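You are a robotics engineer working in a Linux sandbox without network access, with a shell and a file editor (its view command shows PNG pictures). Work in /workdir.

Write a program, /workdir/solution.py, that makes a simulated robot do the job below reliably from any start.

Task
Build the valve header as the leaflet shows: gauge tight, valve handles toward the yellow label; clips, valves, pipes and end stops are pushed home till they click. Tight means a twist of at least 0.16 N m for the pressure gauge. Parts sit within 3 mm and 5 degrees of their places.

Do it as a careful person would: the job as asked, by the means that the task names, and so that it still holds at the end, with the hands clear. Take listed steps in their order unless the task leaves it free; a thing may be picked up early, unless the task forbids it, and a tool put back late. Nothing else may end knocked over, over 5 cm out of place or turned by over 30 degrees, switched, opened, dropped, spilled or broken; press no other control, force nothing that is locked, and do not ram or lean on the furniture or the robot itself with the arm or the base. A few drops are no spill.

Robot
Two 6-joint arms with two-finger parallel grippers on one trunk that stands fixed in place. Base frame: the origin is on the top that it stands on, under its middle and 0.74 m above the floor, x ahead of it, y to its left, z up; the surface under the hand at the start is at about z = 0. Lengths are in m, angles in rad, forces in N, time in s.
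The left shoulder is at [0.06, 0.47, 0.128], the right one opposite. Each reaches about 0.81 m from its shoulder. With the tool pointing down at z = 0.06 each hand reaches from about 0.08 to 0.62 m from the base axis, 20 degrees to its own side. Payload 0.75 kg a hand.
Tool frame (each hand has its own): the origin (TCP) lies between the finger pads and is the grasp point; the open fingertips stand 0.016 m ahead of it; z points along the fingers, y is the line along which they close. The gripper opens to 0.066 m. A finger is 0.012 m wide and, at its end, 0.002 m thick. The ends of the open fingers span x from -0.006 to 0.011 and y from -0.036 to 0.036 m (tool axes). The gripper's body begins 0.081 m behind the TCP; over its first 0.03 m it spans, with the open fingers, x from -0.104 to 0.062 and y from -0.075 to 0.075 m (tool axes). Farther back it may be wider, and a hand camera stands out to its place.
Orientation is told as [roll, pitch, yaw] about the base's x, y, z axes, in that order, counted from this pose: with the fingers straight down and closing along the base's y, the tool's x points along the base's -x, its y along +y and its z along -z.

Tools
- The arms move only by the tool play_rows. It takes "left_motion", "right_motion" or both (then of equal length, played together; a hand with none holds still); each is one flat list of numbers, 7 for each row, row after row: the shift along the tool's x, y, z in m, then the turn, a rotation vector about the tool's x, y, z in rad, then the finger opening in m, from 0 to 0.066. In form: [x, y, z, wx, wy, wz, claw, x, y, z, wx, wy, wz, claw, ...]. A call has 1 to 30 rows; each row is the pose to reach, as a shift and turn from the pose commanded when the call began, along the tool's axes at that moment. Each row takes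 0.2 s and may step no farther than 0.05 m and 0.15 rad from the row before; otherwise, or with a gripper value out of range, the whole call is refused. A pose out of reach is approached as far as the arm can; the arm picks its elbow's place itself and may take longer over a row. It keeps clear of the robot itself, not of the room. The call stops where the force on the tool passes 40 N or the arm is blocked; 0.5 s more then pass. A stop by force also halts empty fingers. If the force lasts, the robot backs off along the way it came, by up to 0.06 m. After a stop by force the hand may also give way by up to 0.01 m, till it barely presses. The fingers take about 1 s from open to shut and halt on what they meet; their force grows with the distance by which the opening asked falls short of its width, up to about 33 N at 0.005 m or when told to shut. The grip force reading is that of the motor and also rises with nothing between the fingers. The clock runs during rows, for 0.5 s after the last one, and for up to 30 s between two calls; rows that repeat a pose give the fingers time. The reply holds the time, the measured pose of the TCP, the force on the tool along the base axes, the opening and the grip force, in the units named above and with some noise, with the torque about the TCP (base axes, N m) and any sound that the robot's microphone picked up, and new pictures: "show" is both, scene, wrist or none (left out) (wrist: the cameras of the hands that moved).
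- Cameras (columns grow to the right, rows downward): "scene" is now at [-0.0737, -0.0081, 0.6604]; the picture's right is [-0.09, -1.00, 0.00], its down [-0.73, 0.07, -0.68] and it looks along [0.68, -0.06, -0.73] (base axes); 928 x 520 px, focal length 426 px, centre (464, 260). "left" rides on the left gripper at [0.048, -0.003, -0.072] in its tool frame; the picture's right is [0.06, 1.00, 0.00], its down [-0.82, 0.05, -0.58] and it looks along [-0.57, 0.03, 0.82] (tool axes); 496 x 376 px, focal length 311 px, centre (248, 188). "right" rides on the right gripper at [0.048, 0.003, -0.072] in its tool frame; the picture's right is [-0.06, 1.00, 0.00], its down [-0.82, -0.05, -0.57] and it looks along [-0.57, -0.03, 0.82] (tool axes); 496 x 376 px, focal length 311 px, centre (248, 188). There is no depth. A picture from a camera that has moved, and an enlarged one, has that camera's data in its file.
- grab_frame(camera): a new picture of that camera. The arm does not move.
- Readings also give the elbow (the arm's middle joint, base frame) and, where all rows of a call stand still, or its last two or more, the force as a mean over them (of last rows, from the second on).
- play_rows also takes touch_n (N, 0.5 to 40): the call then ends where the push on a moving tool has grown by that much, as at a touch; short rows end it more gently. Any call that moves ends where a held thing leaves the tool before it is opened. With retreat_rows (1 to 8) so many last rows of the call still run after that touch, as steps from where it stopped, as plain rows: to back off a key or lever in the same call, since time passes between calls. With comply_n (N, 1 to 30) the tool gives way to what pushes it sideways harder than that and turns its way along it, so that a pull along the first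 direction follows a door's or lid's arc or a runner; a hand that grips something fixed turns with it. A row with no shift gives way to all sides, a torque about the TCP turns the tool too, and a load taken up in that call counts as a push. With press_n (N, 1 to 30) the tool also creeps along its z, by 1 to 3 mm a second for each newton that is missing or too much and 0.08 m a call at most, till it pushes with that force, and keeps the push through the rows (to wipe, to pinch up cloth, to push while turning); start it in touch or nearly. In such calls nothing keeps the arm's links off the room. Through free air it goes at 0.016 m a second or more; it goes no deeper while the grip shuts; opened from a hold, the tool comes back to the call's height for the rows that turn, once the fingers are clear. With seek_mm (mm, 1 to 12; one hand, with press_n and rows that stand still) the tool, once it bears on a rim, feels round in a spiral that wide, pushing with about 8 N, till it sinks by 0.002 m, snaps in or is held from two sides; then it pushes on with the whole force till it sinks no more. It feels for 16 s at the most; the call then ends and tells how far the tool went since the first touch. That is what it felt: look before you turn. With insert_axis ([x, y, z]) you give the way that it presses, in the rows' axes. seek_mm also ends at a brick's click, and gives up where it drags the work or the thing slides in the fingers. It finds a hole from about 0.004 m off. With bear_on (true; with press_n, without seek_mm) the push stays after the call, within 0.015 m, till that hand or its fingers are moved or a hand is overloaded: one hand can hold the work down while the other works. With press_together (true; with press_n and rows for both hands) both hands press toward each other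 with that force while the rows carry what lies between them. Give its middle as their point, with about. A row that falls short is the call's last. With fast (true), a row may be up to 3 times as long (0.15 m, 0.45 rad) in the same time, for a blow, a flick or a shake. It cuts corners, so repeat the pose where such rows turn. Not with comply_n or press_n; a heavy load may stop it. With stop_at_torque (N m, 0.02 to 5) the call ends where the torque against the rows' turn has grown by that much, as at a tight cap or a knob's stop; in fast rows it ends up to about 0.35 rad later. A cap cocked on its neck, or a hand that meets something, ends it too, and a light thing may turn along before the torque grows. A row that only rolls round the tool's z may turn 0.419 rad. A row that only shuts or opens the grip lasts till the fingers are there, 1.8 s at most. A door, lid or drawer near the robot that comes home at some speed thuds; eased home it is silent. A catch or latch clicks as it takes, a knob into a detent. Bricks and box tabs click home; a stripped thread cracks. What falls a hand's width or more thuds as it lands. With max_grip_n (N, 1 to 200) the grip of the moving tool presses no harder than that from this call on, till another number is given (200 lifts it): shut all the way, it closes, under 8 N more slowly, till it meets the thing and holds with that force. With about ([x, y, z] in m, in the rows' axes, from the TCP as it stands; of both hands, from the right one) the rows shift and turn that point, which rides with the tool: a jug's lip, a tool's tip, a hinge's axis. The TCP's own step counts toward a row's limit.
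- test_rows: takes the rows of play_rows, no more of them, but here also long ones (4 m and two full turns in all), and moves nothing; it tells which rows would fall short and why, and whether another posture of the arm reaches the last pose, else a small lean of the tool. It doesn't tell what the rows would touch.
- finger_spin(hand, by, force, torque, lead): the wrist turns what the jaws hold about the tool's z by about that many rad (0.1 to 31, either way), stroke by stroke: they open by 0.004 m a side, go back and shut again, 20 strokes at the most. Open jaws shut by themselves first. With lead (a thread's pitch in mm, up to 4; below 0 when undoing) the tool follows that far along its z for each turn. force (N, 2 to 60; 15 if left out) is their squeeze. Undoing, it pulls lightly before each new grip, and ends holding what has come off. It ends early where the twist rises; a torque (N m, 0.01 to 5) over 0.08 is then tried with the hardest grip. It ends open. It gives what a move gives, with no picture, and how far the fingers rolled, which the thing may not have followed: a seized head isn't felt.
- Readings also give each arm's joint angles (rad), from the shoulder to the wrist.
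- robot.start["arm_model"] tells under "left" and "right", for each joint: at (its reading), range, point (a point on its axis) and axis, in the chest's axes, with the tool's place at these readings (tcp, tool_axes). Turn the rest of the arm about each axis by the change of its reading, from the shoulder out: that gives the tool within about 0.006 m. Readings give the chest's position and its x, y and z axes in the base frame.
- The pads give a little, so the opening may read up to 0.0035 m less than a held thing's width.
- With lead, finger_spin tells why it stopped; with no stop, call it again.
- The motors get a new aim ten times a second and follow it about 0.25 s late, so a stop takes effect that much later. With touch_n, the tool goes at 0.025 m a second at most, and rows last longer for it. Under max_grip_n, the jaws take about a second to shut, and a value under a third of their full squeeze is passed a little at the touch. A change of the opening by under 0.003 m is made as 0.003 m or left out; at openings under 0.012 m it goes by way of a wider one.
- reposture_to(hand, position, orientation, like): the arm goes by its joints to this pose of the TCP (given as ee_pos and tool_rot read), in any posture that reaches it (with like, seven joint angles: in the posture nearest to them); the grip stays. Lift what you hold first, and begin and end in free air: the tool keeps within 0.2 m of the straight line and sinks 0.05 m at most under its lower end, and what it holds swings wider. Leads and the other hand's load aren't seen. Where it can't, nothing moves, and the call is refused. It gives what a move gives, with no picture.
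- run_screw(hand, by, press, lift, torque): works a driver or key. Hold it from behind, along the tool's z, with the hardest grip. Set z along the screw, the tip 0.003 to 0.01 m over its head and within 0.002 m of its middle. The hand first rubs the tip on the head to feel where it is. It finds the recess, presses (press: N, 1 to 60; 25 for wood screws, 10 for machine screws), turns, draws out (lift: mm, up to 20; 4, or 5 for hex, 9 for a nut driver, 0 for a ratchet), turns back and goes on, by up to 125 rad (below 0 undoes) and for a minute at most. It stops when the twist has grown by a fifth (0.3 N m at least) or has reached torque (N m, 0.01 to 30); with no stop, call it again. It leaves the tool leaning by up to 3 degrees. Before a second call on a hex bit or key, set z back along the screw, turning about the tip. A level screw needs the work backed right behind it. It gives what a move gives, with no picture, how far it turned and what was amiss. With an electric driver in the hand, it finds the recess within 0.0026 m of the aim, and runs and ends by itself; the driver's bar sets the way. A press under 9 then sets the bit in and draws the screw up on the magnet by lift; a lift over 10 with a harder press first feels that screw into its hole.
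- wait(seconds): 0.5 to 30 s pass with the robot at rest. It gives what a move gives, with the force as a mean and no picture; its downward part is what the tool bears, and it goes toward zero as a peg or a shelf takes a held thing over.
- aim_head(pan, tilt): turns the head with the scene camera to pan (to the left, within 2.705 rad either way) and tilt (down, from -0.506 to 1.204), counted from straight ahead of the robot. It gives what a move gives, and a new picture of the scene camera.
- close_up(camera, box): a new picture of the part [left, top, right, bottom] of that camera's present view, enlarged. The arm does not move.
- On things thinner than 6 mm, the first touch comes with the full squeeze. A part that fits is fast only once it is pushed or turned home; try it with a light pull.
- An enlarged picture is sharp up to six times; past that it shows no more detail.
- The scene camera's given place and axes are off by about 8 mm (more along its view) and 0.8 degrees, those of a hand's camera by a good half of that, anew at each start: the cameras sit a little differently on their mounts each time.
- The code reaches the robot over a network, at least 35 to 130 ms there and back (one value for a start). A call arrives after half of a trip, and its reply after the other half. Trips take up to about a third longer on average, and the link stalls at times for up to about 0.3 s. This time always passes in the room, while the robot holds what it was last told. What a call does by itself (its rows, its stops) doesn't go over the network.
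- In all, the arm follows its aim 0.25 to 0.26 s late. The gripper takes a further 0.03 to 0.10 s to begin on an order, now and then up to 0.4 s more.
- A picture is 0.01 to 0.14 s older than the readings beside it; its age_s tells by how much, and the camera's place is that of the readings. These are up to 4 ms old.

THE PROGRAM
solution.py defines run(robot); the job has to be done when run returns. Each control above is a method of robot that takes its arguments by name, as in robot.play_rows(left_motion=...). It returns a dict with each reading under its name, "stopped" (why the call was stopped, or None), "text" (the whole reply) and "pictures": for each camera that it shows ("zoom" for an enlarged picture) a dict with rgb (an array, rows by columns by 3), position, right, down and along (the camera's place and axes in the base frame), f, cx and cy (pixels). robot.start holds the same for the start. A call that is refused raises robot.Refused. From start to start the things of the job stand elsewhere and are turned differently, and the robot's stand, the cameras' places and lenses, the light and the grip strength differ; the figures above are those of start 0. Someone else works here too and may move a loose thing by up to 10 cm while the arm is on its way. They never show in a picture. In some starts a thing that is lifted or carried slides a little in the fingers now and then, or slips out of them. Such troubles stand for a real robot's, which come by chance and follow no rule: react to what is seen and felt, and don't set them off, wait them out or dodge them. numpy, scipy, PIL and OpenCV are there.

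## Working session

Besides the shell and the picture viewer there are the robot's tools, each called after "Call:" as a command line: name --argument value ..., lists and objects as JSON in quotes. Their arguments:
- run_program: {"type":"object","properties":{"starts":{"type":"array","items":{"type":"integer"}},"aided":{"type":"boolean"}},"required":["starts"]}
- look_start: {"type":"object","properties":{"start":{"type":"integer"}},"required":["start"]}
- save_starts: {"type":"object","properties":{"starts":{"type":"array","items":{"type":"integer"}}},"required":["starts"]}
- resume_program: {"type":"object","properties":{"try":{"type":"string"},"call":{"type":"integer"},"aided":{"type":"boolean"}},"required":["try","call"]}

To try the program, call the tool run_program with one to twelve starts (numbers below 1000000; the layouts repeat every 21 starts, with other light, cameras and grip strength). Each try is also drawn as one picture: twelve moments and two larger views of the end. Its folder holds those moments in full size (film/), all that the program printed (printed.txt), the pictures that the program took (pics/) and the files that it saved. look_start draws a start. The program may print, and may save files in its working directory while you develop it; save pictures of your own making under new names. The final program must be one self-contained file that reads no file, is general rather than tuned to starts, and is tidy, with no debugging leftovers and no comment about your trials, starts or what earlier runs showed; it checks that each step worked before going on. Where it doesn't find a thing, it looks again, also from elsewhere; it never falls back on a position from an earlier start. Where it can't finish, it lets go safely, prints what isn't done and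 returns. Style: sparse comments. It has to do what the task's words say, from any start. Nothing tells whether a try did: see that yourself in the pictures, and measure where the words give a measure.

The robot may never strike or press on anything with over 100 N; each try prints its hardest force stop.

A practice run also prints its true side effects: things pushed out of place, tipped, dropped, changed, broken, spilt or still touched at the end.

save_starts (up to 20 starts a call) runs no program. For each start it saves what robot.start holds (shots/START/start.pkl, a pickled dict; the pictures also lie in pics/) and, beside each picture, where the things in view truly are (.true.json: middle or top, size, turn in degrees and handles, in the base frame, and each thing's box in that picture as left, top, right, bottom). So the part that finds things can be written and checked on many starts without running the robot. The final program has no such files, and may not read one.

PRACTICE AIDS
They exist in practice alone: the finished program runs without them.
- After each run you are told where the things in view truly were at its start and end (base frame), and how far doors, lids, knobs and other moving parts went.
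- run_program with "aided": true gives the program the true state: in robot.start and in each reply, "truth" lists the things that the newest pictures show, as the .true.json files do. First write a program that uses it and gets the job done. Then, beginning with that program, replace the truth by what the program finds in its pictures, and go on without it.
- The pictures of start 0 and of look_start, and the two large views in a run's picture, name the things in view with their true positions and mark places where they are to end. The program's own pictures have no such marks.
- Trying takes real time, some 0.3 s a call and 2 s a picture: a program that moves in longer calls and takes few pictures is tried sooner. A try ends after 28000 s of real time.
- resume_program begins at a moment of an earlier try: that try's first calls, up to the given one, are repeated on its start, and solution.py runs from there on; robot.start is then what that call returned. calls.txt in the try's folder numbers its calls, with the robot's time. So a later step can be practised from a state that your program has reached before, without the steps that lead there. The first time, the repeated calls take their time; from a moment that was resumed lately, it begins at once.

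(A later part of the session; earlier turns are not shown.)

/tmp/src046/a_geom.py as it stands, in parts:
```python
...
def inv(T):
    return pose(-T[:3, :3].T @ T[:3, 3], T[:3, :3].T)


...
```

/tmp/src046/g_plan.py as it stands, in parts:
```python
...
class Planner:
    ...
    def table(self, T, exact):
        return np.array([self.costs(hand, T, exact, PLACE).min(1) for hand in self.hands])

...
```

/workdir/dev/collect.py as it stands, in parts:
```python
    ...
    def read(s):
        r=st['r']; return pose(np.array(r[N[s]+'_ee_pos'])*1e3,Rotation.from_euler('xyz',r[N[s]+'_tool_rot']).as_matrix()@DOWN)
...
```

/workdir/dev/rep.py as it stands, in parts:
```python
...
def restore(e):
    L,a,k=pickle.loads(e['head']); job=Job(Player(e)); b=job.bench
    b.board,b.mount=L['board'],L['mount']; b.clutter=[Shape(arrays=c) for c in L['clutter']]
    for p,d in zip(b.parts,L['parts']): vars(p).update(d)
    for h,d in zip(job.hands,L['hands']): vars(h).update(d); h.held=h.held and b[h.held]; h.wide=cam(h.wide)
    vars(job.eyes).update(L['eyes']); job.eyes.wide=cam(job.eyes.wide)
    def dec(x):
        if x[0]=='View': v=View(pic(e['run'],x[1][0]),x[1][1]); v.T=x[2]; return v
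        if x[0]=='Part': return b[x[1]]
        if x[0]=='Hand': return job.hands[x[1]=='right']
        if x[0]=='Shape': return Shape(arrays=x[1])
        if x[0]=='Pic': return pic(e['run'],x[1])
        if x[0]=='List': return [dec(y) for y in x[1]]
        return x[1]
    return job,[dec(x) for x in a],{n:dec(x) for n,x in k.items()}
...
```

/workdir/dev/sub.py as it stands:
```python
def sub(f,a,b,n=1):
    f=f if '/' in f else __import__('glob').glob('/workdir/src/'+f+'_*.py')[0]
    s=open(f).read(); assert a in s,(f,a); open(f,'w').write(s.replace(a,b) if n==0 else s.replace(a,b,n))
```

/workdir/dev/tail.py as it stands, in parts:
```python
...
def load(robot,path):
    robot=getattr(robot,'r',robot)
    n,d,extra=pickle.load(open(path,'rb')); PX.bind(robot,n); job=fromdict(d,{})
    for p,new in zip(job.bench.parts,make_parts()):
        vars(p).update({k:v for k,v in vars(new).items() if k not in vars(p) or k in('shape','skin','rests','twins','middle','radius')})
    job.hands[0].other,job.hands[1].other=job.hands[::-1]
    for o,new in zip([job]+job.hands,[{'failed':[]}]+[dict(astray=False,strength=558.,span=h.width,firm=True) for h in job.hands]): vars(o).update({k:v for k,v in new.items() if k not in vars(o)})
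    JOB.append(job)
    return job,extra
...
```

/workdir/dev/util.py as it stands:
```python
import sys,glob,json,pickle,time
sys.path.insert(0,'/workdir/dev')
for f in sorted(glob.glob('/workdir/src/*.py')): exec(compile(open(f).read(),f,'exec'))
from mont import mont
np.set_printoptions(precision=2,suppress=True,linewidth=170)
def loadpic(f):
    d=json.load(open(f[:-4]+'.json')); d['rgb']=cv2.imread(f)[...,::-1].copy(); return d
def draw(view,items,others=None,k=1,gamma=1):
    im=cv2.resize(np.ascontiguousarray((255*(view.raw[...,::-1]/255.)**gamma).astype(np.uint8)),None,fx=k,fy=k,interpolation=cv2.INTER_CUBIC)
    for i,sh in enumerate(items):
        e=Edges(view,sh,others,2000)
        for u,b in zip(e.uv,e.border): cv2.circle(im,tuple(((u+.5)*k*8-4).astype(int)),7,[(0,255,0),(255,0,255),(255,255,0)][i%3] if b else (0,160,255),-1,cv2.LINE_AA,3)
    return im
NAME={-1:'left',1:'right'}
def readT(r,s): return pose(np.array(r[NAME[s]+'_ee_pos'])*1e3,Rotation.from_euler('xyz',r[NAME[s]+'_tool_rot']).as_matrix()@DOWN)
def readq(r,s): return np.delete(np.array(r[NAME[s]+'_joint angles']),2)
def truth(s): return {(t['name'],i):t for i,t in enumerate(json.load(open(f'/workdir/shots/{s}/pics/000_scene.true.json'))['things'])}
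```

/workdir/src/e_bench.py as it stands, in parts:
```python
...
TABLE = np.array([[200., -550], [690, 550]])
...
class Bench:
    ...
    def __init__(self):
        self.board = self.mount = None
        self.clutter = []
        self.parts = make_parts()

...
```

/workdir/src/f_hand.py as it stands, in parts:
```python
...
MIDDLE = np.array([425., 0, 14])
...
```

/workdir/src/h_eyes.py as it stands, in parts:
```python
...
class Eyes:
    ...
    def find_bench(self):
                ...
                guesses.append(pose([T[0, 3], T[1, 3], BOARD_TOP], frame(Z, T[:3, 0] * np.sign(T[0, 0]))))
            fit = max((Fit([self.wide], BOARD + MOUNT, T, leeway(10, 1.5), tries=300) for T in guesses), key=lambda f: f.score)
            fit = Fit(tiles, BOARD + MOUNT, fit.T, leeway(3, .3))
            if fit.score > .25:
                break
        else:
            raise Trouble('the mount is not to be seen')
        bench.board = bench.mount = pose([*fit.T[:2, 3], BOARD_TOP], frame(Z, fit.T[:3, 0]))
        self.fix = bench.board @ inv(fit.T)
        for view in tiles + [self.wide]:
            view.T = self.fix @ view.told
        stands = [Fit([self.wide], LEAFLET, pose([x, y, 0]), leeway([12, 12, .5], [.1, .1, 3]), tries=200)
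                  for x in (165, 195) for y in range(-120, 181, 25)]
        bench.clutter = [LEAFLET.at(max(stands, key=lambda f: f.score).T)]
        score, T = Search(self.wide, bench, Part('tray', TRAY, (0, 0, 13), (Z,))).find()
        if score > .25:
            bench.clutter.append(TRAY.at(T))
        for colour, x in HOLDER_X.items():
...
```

```bash
cd /workdir; sed -i "s/dict(astray=False,strength=558.,span=h.width,firm=True)/dict(astray=False,told_lens=pose([48,3*h.side,-72],frame([-.5749,-.0343*h.side,.8175],[-.0598*h.side,.9982,0])))/" dev/tail.py; head -30 runs/057_start1059/log.txt | cut -c1-150 | grep -v "^\[1[67]\]  " ; grep -n "red stop" runs/057_start1059/log.txt | cut -c1-150 | tail -22; cat dev/fb.py
```

```text
[7]   inspect header 2 None (array([593. ,  62.4,  30.2]), array([ 0.1, -0. , 10. ]))
[8]   ends blue valve 0.53 0.41 lead 0.12 [ 9.6 -2.6 -0. ]
[8]   inspect blue valve 1 None (array([ 381.7, -200.5,   25.5]), array([ 9.6, -2.6, -0. ]))
[9]   ends white valve 0.45 0.43 lead 0.02 [-8.8 -4.7 -0.2]
[9]   inspect white valve 1 None (array([ 482.6, -215.8,   25.9]), array([-8.8, -4.7, -0.2]))
[10]   ends red valve 0.52 0.50 lead 0.02 [-7.   7.1  0. ]
[10]   inspect red valve 1 None (array([ 643.8, -228.9,   25.5]), array([-7. ,  7.1,  0. ]))
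[11]   inspect gauge 1 None (array([589.8, 316. ,  26.7]), array([ 9.5,  3.2, -0.2]))
[12]   inspect first clip 3 None (array([647.8,  -9.4,  26.3]), array([-0.1,  0.1, 10. ]))
[13]   inspect second clip 2 None (array([538.4, 194.3,  26.1]), array([-0.1, -0.1, 10. ]))
[14]   inspect blue stop 1 None (array([ 507.4, -299.2,   10.6]), array([ 0.1, -0.1, 10. ]))
[15]   inspect white stop 3 None (array([515.6, 438. ,  10.5]), array([ 0., -0., 10.]))
[15]   inspect red stop 0 None False
[17] mount [444.6  65.1  14. ] clutter [array([214.2,  23. , 135.8]), array([319. , 511.9,   1.5])]
[23]   locate left 0.44 n296 [21.  13.   1.4][ 1.2 -2.5  2.5]
[23]   locate left 0.37 n340 [-4.3 -3.9 -3.5][ 0.4  0.7 -0.4]
721:[833]   inspect red stop 0 None False
722:[835]   inspect red stop 0 None False
724:[837]   inspect red stop 0 left False
726:[839]   inspect red stop 0 left False
728:[841]   inspect red stop 0 left False
730:[843]   inspect red stop 0 left False
732:[847]   inspect red stop 0 right False
734:[849]   inspect red stop 0 right False
736:[851]   inspect red stop 0 right False
738:[853]   inspect red stop 0 right False
739:[853] PRINT red stop: the red stop is not to be found
740:[856]   inspect red stop 0 None False
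741:[858]   inspect red stop 0 None False
743:[860]   inspect red stop 0 left False
745:[862]   inspect red stop 0 left False
747:[864]   inspect red stop 0 left False
749:[866]   inspect red stop 0 left False
751:[870]   inspect red stop 0 right False
753:[872]   inspect red stop 0 right False
755:[874]   inspect red stop 0 right False
757:[876]   inspect red stop 0 right False
758:[876] PRINT red stop: the red stop is not to be found
exec(open('/workdir/dev/rep.py').read())
ims=[]
for run in sys.argv[1:]:
    e=episodes(run)[0]; job,a,k=restore(e); job.eyes.robot=Mosaic(e); t0=time.time(); sc={}
    def insp(part,T,f=job.eyes.inspect):
        LAST.clear(); r=f(part,T); sc.setdefault(part.name,[]).append(round(float(max(LAST+[0])),2)); return r
    LAST=[]; pol=Search.polish
    def p2(s,*a,**k): r=pol(s,*a,**k); LAST.append(r[0]); return r
    Search.polish=p2; job.eyes.inspect=insp
    job.eyes.find_bench(); Search.polish=pol
    th=alltruth(int(run.split('start')[1])); off=job.bench.mount[:3,3]*[1,1,0]-np.array([t for t in th if 'mount' in t['name']][0]['centre'])*[1e3,1e3,0]
    line=f'{run} {time.time()-t0:.0f}s'
    for p in job.bench.parts:
        if p.kind=='pipe' and p.T is not None: continue
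        t=tr_of(th,p); line+=f' | {p.name[0]}{p.kind[:2]} {sc.get(p.name)}'
        if p.T is None: line+=' LOST'
        elif t:
            d=norm((p.centre()-off-np.array(t['centre'])*1e3)[:2])
            if d>8 or p.kind=='clip': line+=f' d{d:.0f}'
            if p.kind=='clip': line+=f" t{t['tilt']}/{np.degrees(np.arccos(p.T[2,2])):.0f}"
    print(line,flush=True)
    ims.append(draw(job.eyes.wide,[job.bench.shape()],k=2)[330:830,300:1500])
mont(ims,'/tmp/m%s.png'%sys.argv[1][-2:],2,.7)
```

```bash
cd /workdir; grep -n "TABLE\|on_table" src/*.py; cat src/g_plan.py
```

```text
src/e_bench.py:5:TABLE = np.array([[200., -550], [690, 550]])
src/e_bench.py:34:    def on_table(self, p, slack=0):
src/e_bench.py:35:        inside = (p[:2] > TABLE[0] - slack).all() and (p[:2] < TABLE[1] + slack).all()
src/e_bench.py:73:        table = (view.rays(cells)[..., 2] < 0) & (P > TABLE[0] - 60).all(-1) & (P < TABLE[1] + 60).all(-1) | (near is not None)
src/e_bench.py:96:            if view.rays(uv)[2] < 0 and self.bench.on_table(p, self.part.radius / 4) and (near is None or norm((p - near)[:2]) < self.part.radius + 15):
src/e_bench.py:182:        return sorted((f for f in out if f[1] is not None and self.bench.on_table(self.part.centre(f[1]))), key=lambda f: -f[0])


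# ---------------------------------------------------------------- grips and plans

PAD, TIP = np.array([3., 0, 7]), np.array([3., 0, 15])
BACK, SPARE, SNUG = 55., 12., 7.
REGRIP, HARD = 6., 20.
SLIDE, LIFT, PLACE = range(3)
# how far over its seat a part meets the rim
DEPTH = {'header': 26., 'clip': 7.5, 'gauge': 6., 'valve': 16.5, 'pipe': 18.5, 'stop': 15.5}


class Grips:
    """Tool poses in a part's axes, as kinds by twins, with their widths and costs; firm ones will do to fit it."""

    def __init__(self, part):
        rows = []
        for centre, across, width, cost, firm, *shallow in self.pinches(part):
            along = unit(np.cross(across, -Z if abs(across[2]) < .9 else X))
            base = np.c_[along, across, np.cross(along, across)]
            for pitch in np.arange(-180, 180, 7.5 if part.kind == 'valve' else 5.625 if part.round else 11.25):
                for flip in (0, PI)[:1 if part.round and abs(across[2]) < .9 else 2]:
                    R = base @ rot(pitch * DEG * Y) @ rot(flip * Z)
                    rows.append((pose(centre - R @ (PAD + sum(shallow) * Z), R), width, cost, firm))
        T, self.width, self.cost, self.firm = (np.array(a) for a in zip(*rows))
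        free = np.ones(len(T), bool)
        for back in (0, 8, 18, 32):
            P = hand_points(T @ pose(-back * Z), np.minimum(self.width + SPARE, OPEN))
            free &= (part.shape.distance(P.reshape(-1, 3)).min(0).reshape(len(T), -1) - HAND[:, 4] - WARY[:len(HAND)] / 2).min(1) > .3
        faces = np.array([(x, s, 15 - b, .1 * b + 1.3) for b in (-2, 2, 6, 12, 20, 30) for s in (-1, 1)
                          for x in np.linspace(-3.5 - .36 * b, 9.5 + .25 * b, 5)])
        P = np.tile(faces[:, :3], (len(T), 1, 1))
        P[..., 1] *= self.width[:, None] / 2 + faces[:, 3]
        P = P @ np.swapaxes(T[:, :3, :3], 1, 2) + T[:, None, :3, 3]
        free &= part.shape.distance(P.reshape(-1, 3)).min(0).reshape(len(T), -1).min(1) > 0
        self.width, self.cost, self.firm = self.width[free], self.cost[free], self.firm[free]
        self.T = part.twins @ T[free, None]

    @staticmethod
    def pinches(part):
        p = lambda *v: np.array(v, float)
        if part.kind == 'header':
            yield from ((p(0, y, 1), X, 25.4, 0, True) for y in (-5,))
            yield from ((p(0, -23, 27.5), heading(a * DEG), 15.8, 3, True) for a in range(0, 180, 15))
        elif part.kind == 'clip':
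            yield p(0, 0, 12), X, 45, 0, True
            yield p(0, 0, 15), Y, 20, 1.5, False
            yield from ((p(0, 0, z), X, 45, 2, False, 4) for z in (5, 9))
            yield from ((p(0, 0, 15), heading((90 + a) * DEG), 20 + .65 * abs(a), 2 + abs(a) / 10, False) for a in (-32, -16, 16, 32))
            yield from ((p(15, 0, 15), heading((90 + a) * DEG), 20 + .5 * abs(a), 5 + abs(a) / 10, False, 2) for a in range(-32, 33, 16))
        elif part.kind == 'gauge':
            yield p(.8, 0, 45), Y, 50, 0, True
            yield p(.8, 0, 50), X, 22.5, 0, True
            yield from ((p(.8, 0, 45), rot(a * DEG * X) @ Y, 50, abs(a) / 30, True) for a in (-50, -25, 25, 50))
            yield from ((p(0, 0, 8), heading(a * DEG), 21.4, 4, False) for a in (60, 90, 120))
        elif part.kind == 'valve':
            yield from ((p(0, 0, 31) + 6.6 * heading(a * DEG), heading(a * DEG), 37.3, 0, True) for a in (-16.3, 0, 16.3))
            yield from ((p(0, 0, z), Y, 23, .5, True) for z in (24, 38))
            yield from ((p(0, 0, z), heading(a * DEG), 24, 2.5, z > 31) for z in (6, 55) for a in range(15, 180, 30))
            yield from ((p(0, 0, z), heading(a * DEG), 24, 4, False, 4) for z in (7, 54) for a in (-42, -9, 9, 42))
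            yield p(0, 0, 31), Z, 62, 9, False
        elif part.kind == 'pipe':
            yield from ((p(0, 0, z), Y, 16, cost, True) for z, cost in ((55, 0), (70, .3)))
        else:
            yield from ((p(0, 0, z), Y, 24, cost, True) for z, cost in ((12.5, 0), (8, .5)))
            yield p(0, 0, 11), Z, 22, 2, False
            yield p(0, 0, 16), Y, 24, 3, False, 4


def clearance(obstacles, P, radii, reach=25.):
    """Least gap between balls (poses by balls by 3) and the obstacles or the table, for each pose."""
    least = np.minimum(P[..., 2] - radii, reach)
    lo, hi = obstacles.hulls().min(1), obstacles.hulls().max(1)
    flat, r = P.reshape(-1, 3), np.broadcast_to(radii, P.shape[:-1]).ravel()
    least = least.ravel()
    pad = (r + reach)[:, None]
    upper, lower = flat + pad, flat - pad
    for k in np.flatnonzero((lo < upper.max(0)).all(1) & (hi > lower.min(0)).all(1)):
        i = np.flatnonzero(upper[:, 1] > lo[k, 1])
        i = i[(lower[i] < hi[k]).all(1) & (upper[i] > lo[k]).all(1)]
        if len(i):
            least[i] = np.minimum(least[i], obstacles.only([k]).distance(flat[i])[0] - r[i])
    return least.reshape(P.shape[:-1]).min(-1)


def lift_of(part):
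    return max(DEPTH[part.kind] + 12, 22)


def free_spots(bench, part):
    """A level spot with room for a part in each zone of the table."""
    tall = bench.shape(part)
    tall = tall.only(tall.hulls()[..., 2].max(1) > BOARD_TOP + 3)
    spots = np.array([(x, y, 0.) for x in np.arange(300, 601, 20) for y in np.arange(-480, 481, 20)])
    spots[:, 2] = [bench.ground(p) for p in spots]
    margin = min(part.radius, 40) + 22
    level = [all(bench.ground(p + margin * heading(a)) == p[2] for a in np.arange(8) * PI / 4) for p in spots]
    space = tall.distance(spots + 12 * Z).min(0)
    merit = np.where(level & (space > margin - 5) & (spots[:, 2] <= BOARD_TOP), np.minimum(space, 75), -np.inf)
    merit -= ramp(np.hypot(spots[:, 0] - 60, np.abs(spots[:, 1]) - 470), 480, 720) * 25
    if part.T is not None:
        merit -= np.linalg.norm(spots - part.centre(), axis=1) / 40
    zone = np.digitize(spots[:, 1], [-330, -170, -50, 50, 170, 330]) + 7 * ((spots[:, 0] < MIDDLE[0]) & (np.abs(spots[:, 1]) < 330))
    best = [np.where(zone == z, merit, -np.inf) for z in np.unique(zone)]
    return [spots[m.argmax()] for m in best if m.max() > -np.inf]


def drag_way(bench, part, side):
    """Shifts along which the header can be slid toward a shoulder, round what is in the way, and the toll up to each."""
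    shifts = np.mgrid[-200:201:8, -200:201:8, :1].reshape(3, -1).T.astype(float)
    shifts = shifts[np.argsort(np.linalg.norm(shifts, axis=1))]
    near = bench.shape(part)
    near = near.only(near.hulls()[..., 2].max(1) > part.foot(part.T) + 3)
    gaps = clearance(near, apply(part.T, np.outer(np.linspace(-156, 138, 50), Y)) + shifts[:, None], 15.)
    ground = bench.ground(part.centre() + shifts)
    free = (gaps > min(3, gaps[0] - .5)) & (ground == ground[0])
    steps = cdist(shifts[free], shifts[free])
    cost, before = dijkstra((steps < 12) * steps * (1 + 4 * ramp(gaps[free], 10, 3)), indices=0, return_predecessors=True)
    way = [(np.maximum(stretch(side, part.centre() + shifts[free]), 580) + cost / 12).argmin()]
    while way[0]:
        way.insert(0, before[way[0]])
    return shifts[free][way], cost[way] / 80


Plan = namedtuple('Plan', 'cost part hand grip width firm way', defaults=(None,) * 6)


class Planner:
    """Finds the grips, and the places to put a part down between them, that bring it to a goal."""

    def __init__(self, bench, hands, part, goals, extra=()):
        self.bench, self.hands, self.part = bench, hands, part
        self.obstacles = bench.shape(part)
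        self.grips = part.grips = getattr(part, 'grips', None) or Grips(part)
        self.goals, self.extra = goals, list(extra)
        self.finish = np.min([self.table(T, True) for T in goals], 0) + np.where(self.grips.firm, 0, np.inf)
        self.places = None
        self.own = np.array([self.grips.cost + 2 * self.alike(hand, self.grips.T, part.used).max(1) for hand in hands])

    @staticmethod
    def alike(hand, tools, earlier):
        """How often the hand has been at about each of these poses before."""
        near = lambda T: np.linalg.norm((tools - T)[..., :3, :] / [1, 1, 1, 40], axis=(-1, -2))
        return sum((np.exp(-(near(T) / .5) ** 2) for side, T in earlier if side == hand.side), np.zeros(tools.shape[:-2]))

    def rate(self, hand, tools, widths, exact, level=0., purpose=PLACE, margin=0.):
        """Cost of holding the part, and of coming and going, with each of these tool poses."""
        cost = np.full(len(tools), np.inf)
        i = np.flatnonzero(tools[:, 2, 2] < .3)
        poses = np.array([tools[i], tools[i] @ pose(-BACK * Z), pose(lift_of(self.part) * Z) @ tools[i]])
        q, room = hand.solve(poses)
        room = np.where(np.abs(q - q[0]).max((0, 2)) < 1, room.min(0), -1)
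        if self.part.weight > HEAVY and purpose != SLIDE:
            room = np.minimum(room - .15 * (purpose == PLACE), (hand.strength - hand.strain(q[2])) / 100)
            room = np.minimum(room, q[::2, :, 2].min(0) - BENT + .2 * (purpose == LIFT))
        keep = np.flatnonzero(room > 0)
        opening = np.minimum(widths[i[keep]] + SNUG, OPEN)
        gaps = (hand_points(poses[0, keep], opening)[..., 2] - (RADII + WARY)[:len(HAND)]).min(1, initial=99) - level
        keep, opening, gaps = keep[gaps > -1], opening[gaps > -1], gaps[gaps > -1]
        if exact and len(keep):
            path = np.array([q[0, keep] + s * (q[n, keep] - q[0, keep]) for n, s in ((1, 0), (1, .2), (1, .5), (1, 1), (2, 1))])
            gaps = clearance(self.obstacles, hand.points(path, opening), RADII + WARY, 6).min(0)
        i, room, lean = i[keep], room[keep], np.arccos(-tools[i[keep], 2, 2])
        tight = 2 * ramp(gaps, 3, 0) + 6 * ramp(gaps, 0, -2)
        cost[i] = np.where(gaps > -2, tight + 4 * ramp(room, .4, 0) ** 2 + margin * ramp(room, .14, .04) + .7 * lean ** 2, np.inf)
        cost[i] += 4 * ramp(q[0, keep, 2], .85, .35) ** 2
        if purpose != PLACE:
            cost += 4 * ramp(tools[:, 2, :3] @ hand.lens[:3, 2], -.65, -.1)
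        else:
            cost[i] += 3 * ramp(q[0, keep, 2], 1.15, .7)
        return cost

    def costs(self, hand, T, exact, purpose):
        g = self.grips
        level = 0 if exact else apply(T, self.part.skin)[:, 2].min()
        tools, widths = (T @ g.T).reshape(-1, 4, 4), np.repeat(g.width, g.T.shape[1])
        return self.rate(hand, tools, widths, exact, level, purpose, 8 if purpose == PLACE else 4).reshape(g.T.shape[:2])

    def table(self, T, exact):
        return np.array([self.costs(hand, T, exact, PLACE).min(1) for hand in self.hands])

    def free_places(self):
        part, out = self.part, list(self.extra)
        tall = self.obstacles.only(self.obstacles.hulls()[..., 2].max(1) > BOARD_TOP + 3)
        for spot in free_spots(self.bench, part):
            for rest in part.lying(15 if part.kind in ('valve', 'header') else 30, True):
                T = shifted(rest, spot)
                stays = rest[2, 2] > .9 or part.kind != 'header'
                if stays and tall.distance(apply(T, part.skin[::3])).min() > 8 and not self.bench.straddles(part, T):
                    out.append(T)
        return out

    def survey_places(self):
        if self.places is None:
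            self.places = self.free_places()
            self.exact = np.zeros(len(self.places), bool)
            self.tables = np.array([self.table(T, False) for T in self.places]).reshape(-1, *self.finish.shape)
            self.toll = REGRIP + np.array([self.risk(T) for T in self.places])

    def risk(self, T):
        """What speaks against leaving the part like this: it may roll, topple or catch."""
        part, upright = self.part, abs(T[2, 2]) > .9
        if part.kind == 'clip':
            return 12 if abs(T[2, 0]) > .9 else 0 if upright else 2
        return 3 * (part.round and not upright) + 1.5 * (upright and part.radius > 30) + 6 * (part.foot(T) > RAISED)

    def onward(self):
        """The cost from each place on, and from each grip on."""
        held = self.finish + self.own
        lying = np.full(len(self.places), np.inf)
        for _ in range(3 * bool(self.places)):
            lying = (self.tables + held).min((1, 2)) + self.toll
            held = np.minimum(self.finish, (self.tables + lying[:, None, None]).min(0)) + self.own
        return lying, held

    def confirmed(self, place, lying, held):
        """Checks the places of the best plan from this place on for obstacles; true if all had been checked."""
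        for _ in range(4):
            if not self.exact[place]:
                self.tables[place], self.exact[place] = self.table(self.places[place], True), True
                return False
            h, c = np.unravel_index((self.tables[place] + held).argmin(), held.shape)
            via = self.tables[:, h, c] + lying
            if self.finish[h, c] <= via.min():
                break
            place = via.argmin()
        return True

    def first_grips(self, hand, T, load):
        return self.costs(hand, T, True, load) + 2.5 * self.alike(hand, T @ self.grips.T, self.part.failed)

    def lift(self, T):
        """The best plan for lifting the part from a pose."""
        g, first = self.grips, np.array([self.first_grips(hand, T, LIFT) for hand in self.hands])
        held = self.finish + self.own
        if np.isfinite(first.min()) and (first.min(2) + held).min() > REGRIP + 1:
            self.survey_places()
            while self.places:
                lying, held = self.onward()
                h, c = np.unravel_index((first.min(2) + held).argmin(), held.shape)
                via = self.tables[:, h, c] + lying
                if self.finish[h, c] <= via.min() or self.confirmed(via.argmin(), lying, held):
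                    break
        total = first + held[..., None]
        h, c, t = np.unravel_index(total.argmin(), total.shape)
        return Plan(total.min(), self.part, self.hands[h], g.T[c, t], g.width[c], g.firm[c])

    def drag(self, hand):
        """The best plan that begins with this hand sliding the part toward its shoulder."""
        g, part, plans = self.grips, self.part, []
        (way, toll), first = drag_way(self.bench, part, hand.side), self.first_grips(hand, part.T, SLIDE)
        far = stretch(hand.side, part.centre() + way)
        for c, t in np.argwhere(np.isfinite(first)):
            q, room = hand.solve(np.array([shifted(part.T @ g.T[c, t], v) for v in way]))
            gaps = clearance(self.obstacles, hand.points(q, g.width[c]), RADII + WARY, 1)
            n = np.logical_and.accumulate((room > min(room[0], .08) - .02) & (gaps > gaps[0] - 1)).sum()
            if far[n - 1] < far[0] - 12:
                plans.append(Plan(1 + first[c, t] / 2 + toll[n - 1], part, hand, g.T[c, t], g.width[c], False, way[1:n]))
        if not plans:
            return Plan(np.inf)
        best = min(plans, key=lambda plan: plan.cost + far[len(plan.way)] / 12)
        return best._replace(cost=best.cost + min(self.lift(shifted(part.T, best.way[-1])).cost, far[len(best.way)] / 20))

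    def pick(self):
        slides = self.part.weight > HEAVY and self.part.foot(self.part.T) < RAISED
        return min([self.lift(self.part.T)] + [self.drag(hand) for hand in self.hands if slides], key=lambda plan: plan.cost)

    def put(self, hand, firm):
        """Where to take the held part (back, if nowhere else), as which twin, and whether that is a goal."""
        def best(T, exact):
            poses = T @ self.part.twins
            level = 0 if exact else apply(T, self.part.skin)[:, 2].min()
            cost = self.rate(hand, poses @ hand.grip, np.full(len(poses), hand.width), exact, level)
            cost += .1 * np.abs(hand.solve(poses @ hand.grip)[0] - hand.q).max(1)
            return cost.min(), T, self.part.twins[cost.argmin()]

        cost, *goal = min((best(T, True) for T in self.goals), key=lambda b: b[0])
        cost += 0 if firm else np.inf
        if cost > REGRIP + 2:
            self.survey_places()
            found = [best(T, False) for T in self.places]
            checked = set()
            while self.places:
                lying, held = self.onward()
                via = np.array([f[0] for f in found]) + np.minimum(lying, 80)
                i = int(via.argmin())
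                if not via[i] < cost:
                    break
                if i not in checked:
                    found[i] = best(self.places[i], True)
                    checked.add(i)
                elif self.confirmed(i, lying, held):
                    return *found[i][1:], False
        return (*goal, True) if np.isfinite(cost) else (*best(self.part.T, False)[1:], False)


def route(hand, goal, obstacles, opening):
    """Joint angles along a free way to the goal, arched as high as it needs to be."""
    def gaps(path):
        P, n = hand.points(path, opening), len(HAND)
        least = np.minimum(clearance(obstacles, P[:, :n], (RADII + WARY)[:n]), clearance(obstacles, P[:, n:], RADII[n:]))
        if hand.held is None:
            return least
        T = hand.pose(path) @ inv(hand.grip)
        P = hand.held.skin[::3] @ np.swapaxes(T[:, :3, :3], 1, 2) + T[:, None, :3, 3]
        return np.minimum(least, clearance(obstacles, P, 1.))

    def levelled(path):
        """Keeps a heavy part from tilting on the way."""
        T = hand.pose(path)
        ups = T[:, :3, :3] @ hand.grip[2, :3]
        want = ups[0] + np.outer(np.linspace(0, 1, len(path)), ups[-1] - ups[0])
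        q, room = hand.solve(np.array([nudged(A, 0, swing(a, b)) for A, a, b in zip(T, ups, want)]))
        return q if room.min() > -.03 and np.abs(np.diff(q, axis=0)).max() < .5 else path

    def spaced(corners, step):
        fine = np.concatenate([np.linspace(a, b, 30, endpoint=False) for a, b in zip(corners, corners[1:])] + [corners[-1:]])
        fine = levelled(fine) if heavy else fine
        P = hand.points(fine, opening)[:, [0, len(HAND) - 4, len(HAND) - 1]]
        way = np.r_[0, np.cumsum(np.linalg.norm(np.diff(P, axis=0), axis=-1).max(1) + 1e-6)]
        at = np.linspace(0, way[-1], int(way[-1] / step) + 2)
        return np.array([np.interp(at, way, joint) for joint in fine.T]).T, at

    def ways():
        yield [start, goal]
        heights = [hand.pose(q)[2, 3] for q in (start, goal)]
        for top in np.arange(min(heights) + 25, 380, 25):
            a, b = (hand.raised(q, max(top - z, 15)) for q, z in zip((start, goal), heights))
            yield [start, a, b, goal]
            yield [start, a, (a + b) / 2 - [0, .25, 0, 0, 0, 0], b, goal]
        for n in range(200):
            if best[1] > -3 - n / 25:
                return
            a, b = (hand.raised(q, RNG.uniform(20, 200)) for q in (start, goal))
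            via = [a + s * (b - a) + RNG.normal(size=6) * [.2, .2, .2, .3, .3, .5] - [0, .2, 0, 0, 0, 0]
                   for s in ((.5,), (.15, .85))[n % 2]]
            yield [start, a, *np.clip(via, LOW + [0, 0, .77, 0, 0, 0], HIGH), b, goal]

    start, heavy = hand.q, hand.load > HEAVY
    ends = np.minimum(gaps(np.array([start, goal])).min(), 6) - 3
    best = -np.inf, -np.inf, None
    for corners in ways():
        path, at = spaced(corners, 12)
        margin = (gaps(path) - np.minimum(ends + np.minimum(at, at[-1] - at) / 5, 16)).min()
        best = max(best, (min(margin, 0) - at[-1] / 100, margin, corners), key=lambda b: b[0])
        if margin > 0:
            break
    path, _ = spaced(best[2], 8)
    if best[1] < -8 and gaps(path).min() < 0:
        raise Trouble('no free way')
    at, i = [], 0
    while i < len(path) - 1:
        i += int(np.clip(1 + min(i, len(path) - 1 - i) / 2.5, 1, 2 if heavy else 5 if hand.held is None else 4))
        at.append(min(i, len(path) - 1))
    return path[at]
```

```bash
cd /workdir; cat > /tmp/e.py <<'E'
exec(open('dev/sub.py').read())
sub('e','''TABLE = np.array([[200., -550], [690, 550]])''','''TABLE = np.array([[200., -570], [695, 570]])''')
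sub('e','''        self.clutter = []
''','''        self.table, self.clutter = TABLE, []
''')
sub('e','(p[:2] > TABLE[0] - slack).all() and (p[:2] < TABLE[1] + slack).all()','(p[:2] > self.table[0] - slack).all() and (p[:2] < self.table[1] + slack).all()')
sub('e','(P > TABLE[0] - 60).all(-1) & (P < TABLE[1] + 60).all(-1) | (near is not None)','(P > bench.table[0] - 60).all(-1) & (P < bench.table[1] + 60).all(-1) | (near is not None)')
sub('h','''        self.fix = bench.board @ inv(fit.T)
''','''        bench.table = TABLE + [bench.board[0, 3] - MIDDLE[0], 0]
        self.fix = bench.board @ inv(fit.T)
''')
sub('dev/tail.py',"    job.hands[0].other,job.hands[1].other=job.hands[::-1]\n","    job.hands[0].other,job.hands[1].other=job.hands[::-1]; job.bench.table=TABLE+[job.bench.board[0,3]-425,0]\n")
sub('dev/rep.py',"    for p,d in zip(b.parts","    if b.board is not None: b.table=TABLE+[b.board[0,3]-425,0]\n    for p,d in zip(b.parts")
E
python3 /tmp/e.py; head -16 runs/057_start1061/log.txt | cut -c1-150; grep -n "clip" runs/057_start1061/log.txt | cut -c1-150 | tail -42
```

```text
[7]   inspect header 2 None (array([571.9,  32.9,  31.6]), array([ 0.2,  0.1, 10. ]))
[8]   inspect blue valve 1 None False
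[11]   ends white valve 0.34 0.29 lead 0.05 [8.  6.  0.2]
[11]   inspect white valve 3 None (array([ 480.5, -177.2,   26.2]), array([8. , 6. , 0.2]))
[12]   ends red valve 0.44 0.34 lead 0.10 [ 8.9  4.6 -0.1]
[12]   inspect red valve 1 None (array([ 600.9, -191.6,   25.7]), array([ 8.9,  4.6, -0.1]))
[13]   inspect gauge 1 None (array([539.5, 315.1,  26.6]), array([ 4.6, -8.9, -0.1]))
[16]   inspect first clip 3 None False
[19]   inspect second clip 3 None False
[20]   inspect blue stop 1 None (array([ 300. , -287.7,   10.8]), array([ 0.2,  0.1, 10. ]))
[23]   inspect white stop 3 None False
[24]   inspect red stop 1 None (array([ 609.1, -278.8,   24.6]), array([ 0.1, -0. , 10. ]))
[26]   inspect blue valve 0 None False
[26]   inspect first clip 0 None False
[26]   inspect second clip 0 None False
[29]   inspect white stop 3 None False
293:[423]   inspect second clip 0 right False
295:[426]   inspect second clip 1 right False
297:[428]   inspect second clip 0 right False
298:[428] PRINT second clip: the second clip is not to be found
300:[432]   inspect second clip 1 None False
303:[437]   inspect second clip 0 None False
306:[442]   inspect second clip 0 right False
308:[446]   inspect second clip 1 left False
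310:[448]   inspect second clip 0 left False
312:[451]   inspect second clip 1 left False
314:[456]   inspect second clip 3 left False
316:[460]   inspect second clip 0 right False
318:[462]   inspect second clip 0 right False
320:[464]   inspect second clip 0 right False
322:[467]   inspect second clip 1 right (array([ 287.6, -207.5,   14.6]), array([ 4.1,  0.8, -9.1]))
323:[467] plan second clip right w 45.0 firm False cost 23.5 z [ 5.9  3.7 -7.2] at [ 287.6 -207.5   14.6] False 24s
325:[470]   spot second clip False
326:[470] PRINT second clip: the second clip is not to be seen
328:[475]   inspect second clip 1 None False
331:[480]   inspect second clip 0 None False
334:[485]   inspect second clip 0 right False
336:[489]   inspect second clip 0 left False
338:[491]   inspect second clip 0 left False
340:[496]   inspect second clip 3 left False
342:[501]   inspect second clip 3 left False
344:[505]   inspect second clip 0 right False
346:[508]   inspect second clip 1 right False
348:[510]   inspect second clip 0 right False
350:[513]   inspect second clip 1 right (array([ 389.1, -195.8,   23.2]), array([ 2.7,  1.4, -9.5]))
351:[513] plan second clip right w 45.0 firm False cost 15.0 z [-2.5 -1.2 -9.6] at [ 389.1 -195.8   23.2] False 4s
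353:[516]   spot second clip False
354:[516] PRINT second clip: the second clip is not to be seen
356:[520]   inspect second clip 1 None False
359:[525]   inspect second clip 0 None False
362:[531]   inspect second clip 0 right False
364:[536]   inspect second clip 0 left False
366:[538]   inspect second clip 0 left False
368:[543]   inspect second clip 3 left False
370:[548]   inspect second clip 3 left (array([352.1, 398.3,   7.1]), array([  0.3,   0. , -10. ]))
371:[548] plan second clip left w 45.0 firm False cost 39.4 z [ 0.2 -1.9 -9.8] at [352.1 398.3   7.1] False 53s
373:[551]   spot second clip [-0.6 17.8 11. ][-32.3   2.5  -0.7]
374:[551] PRINT second clip: the second clip does not lie as thought
```

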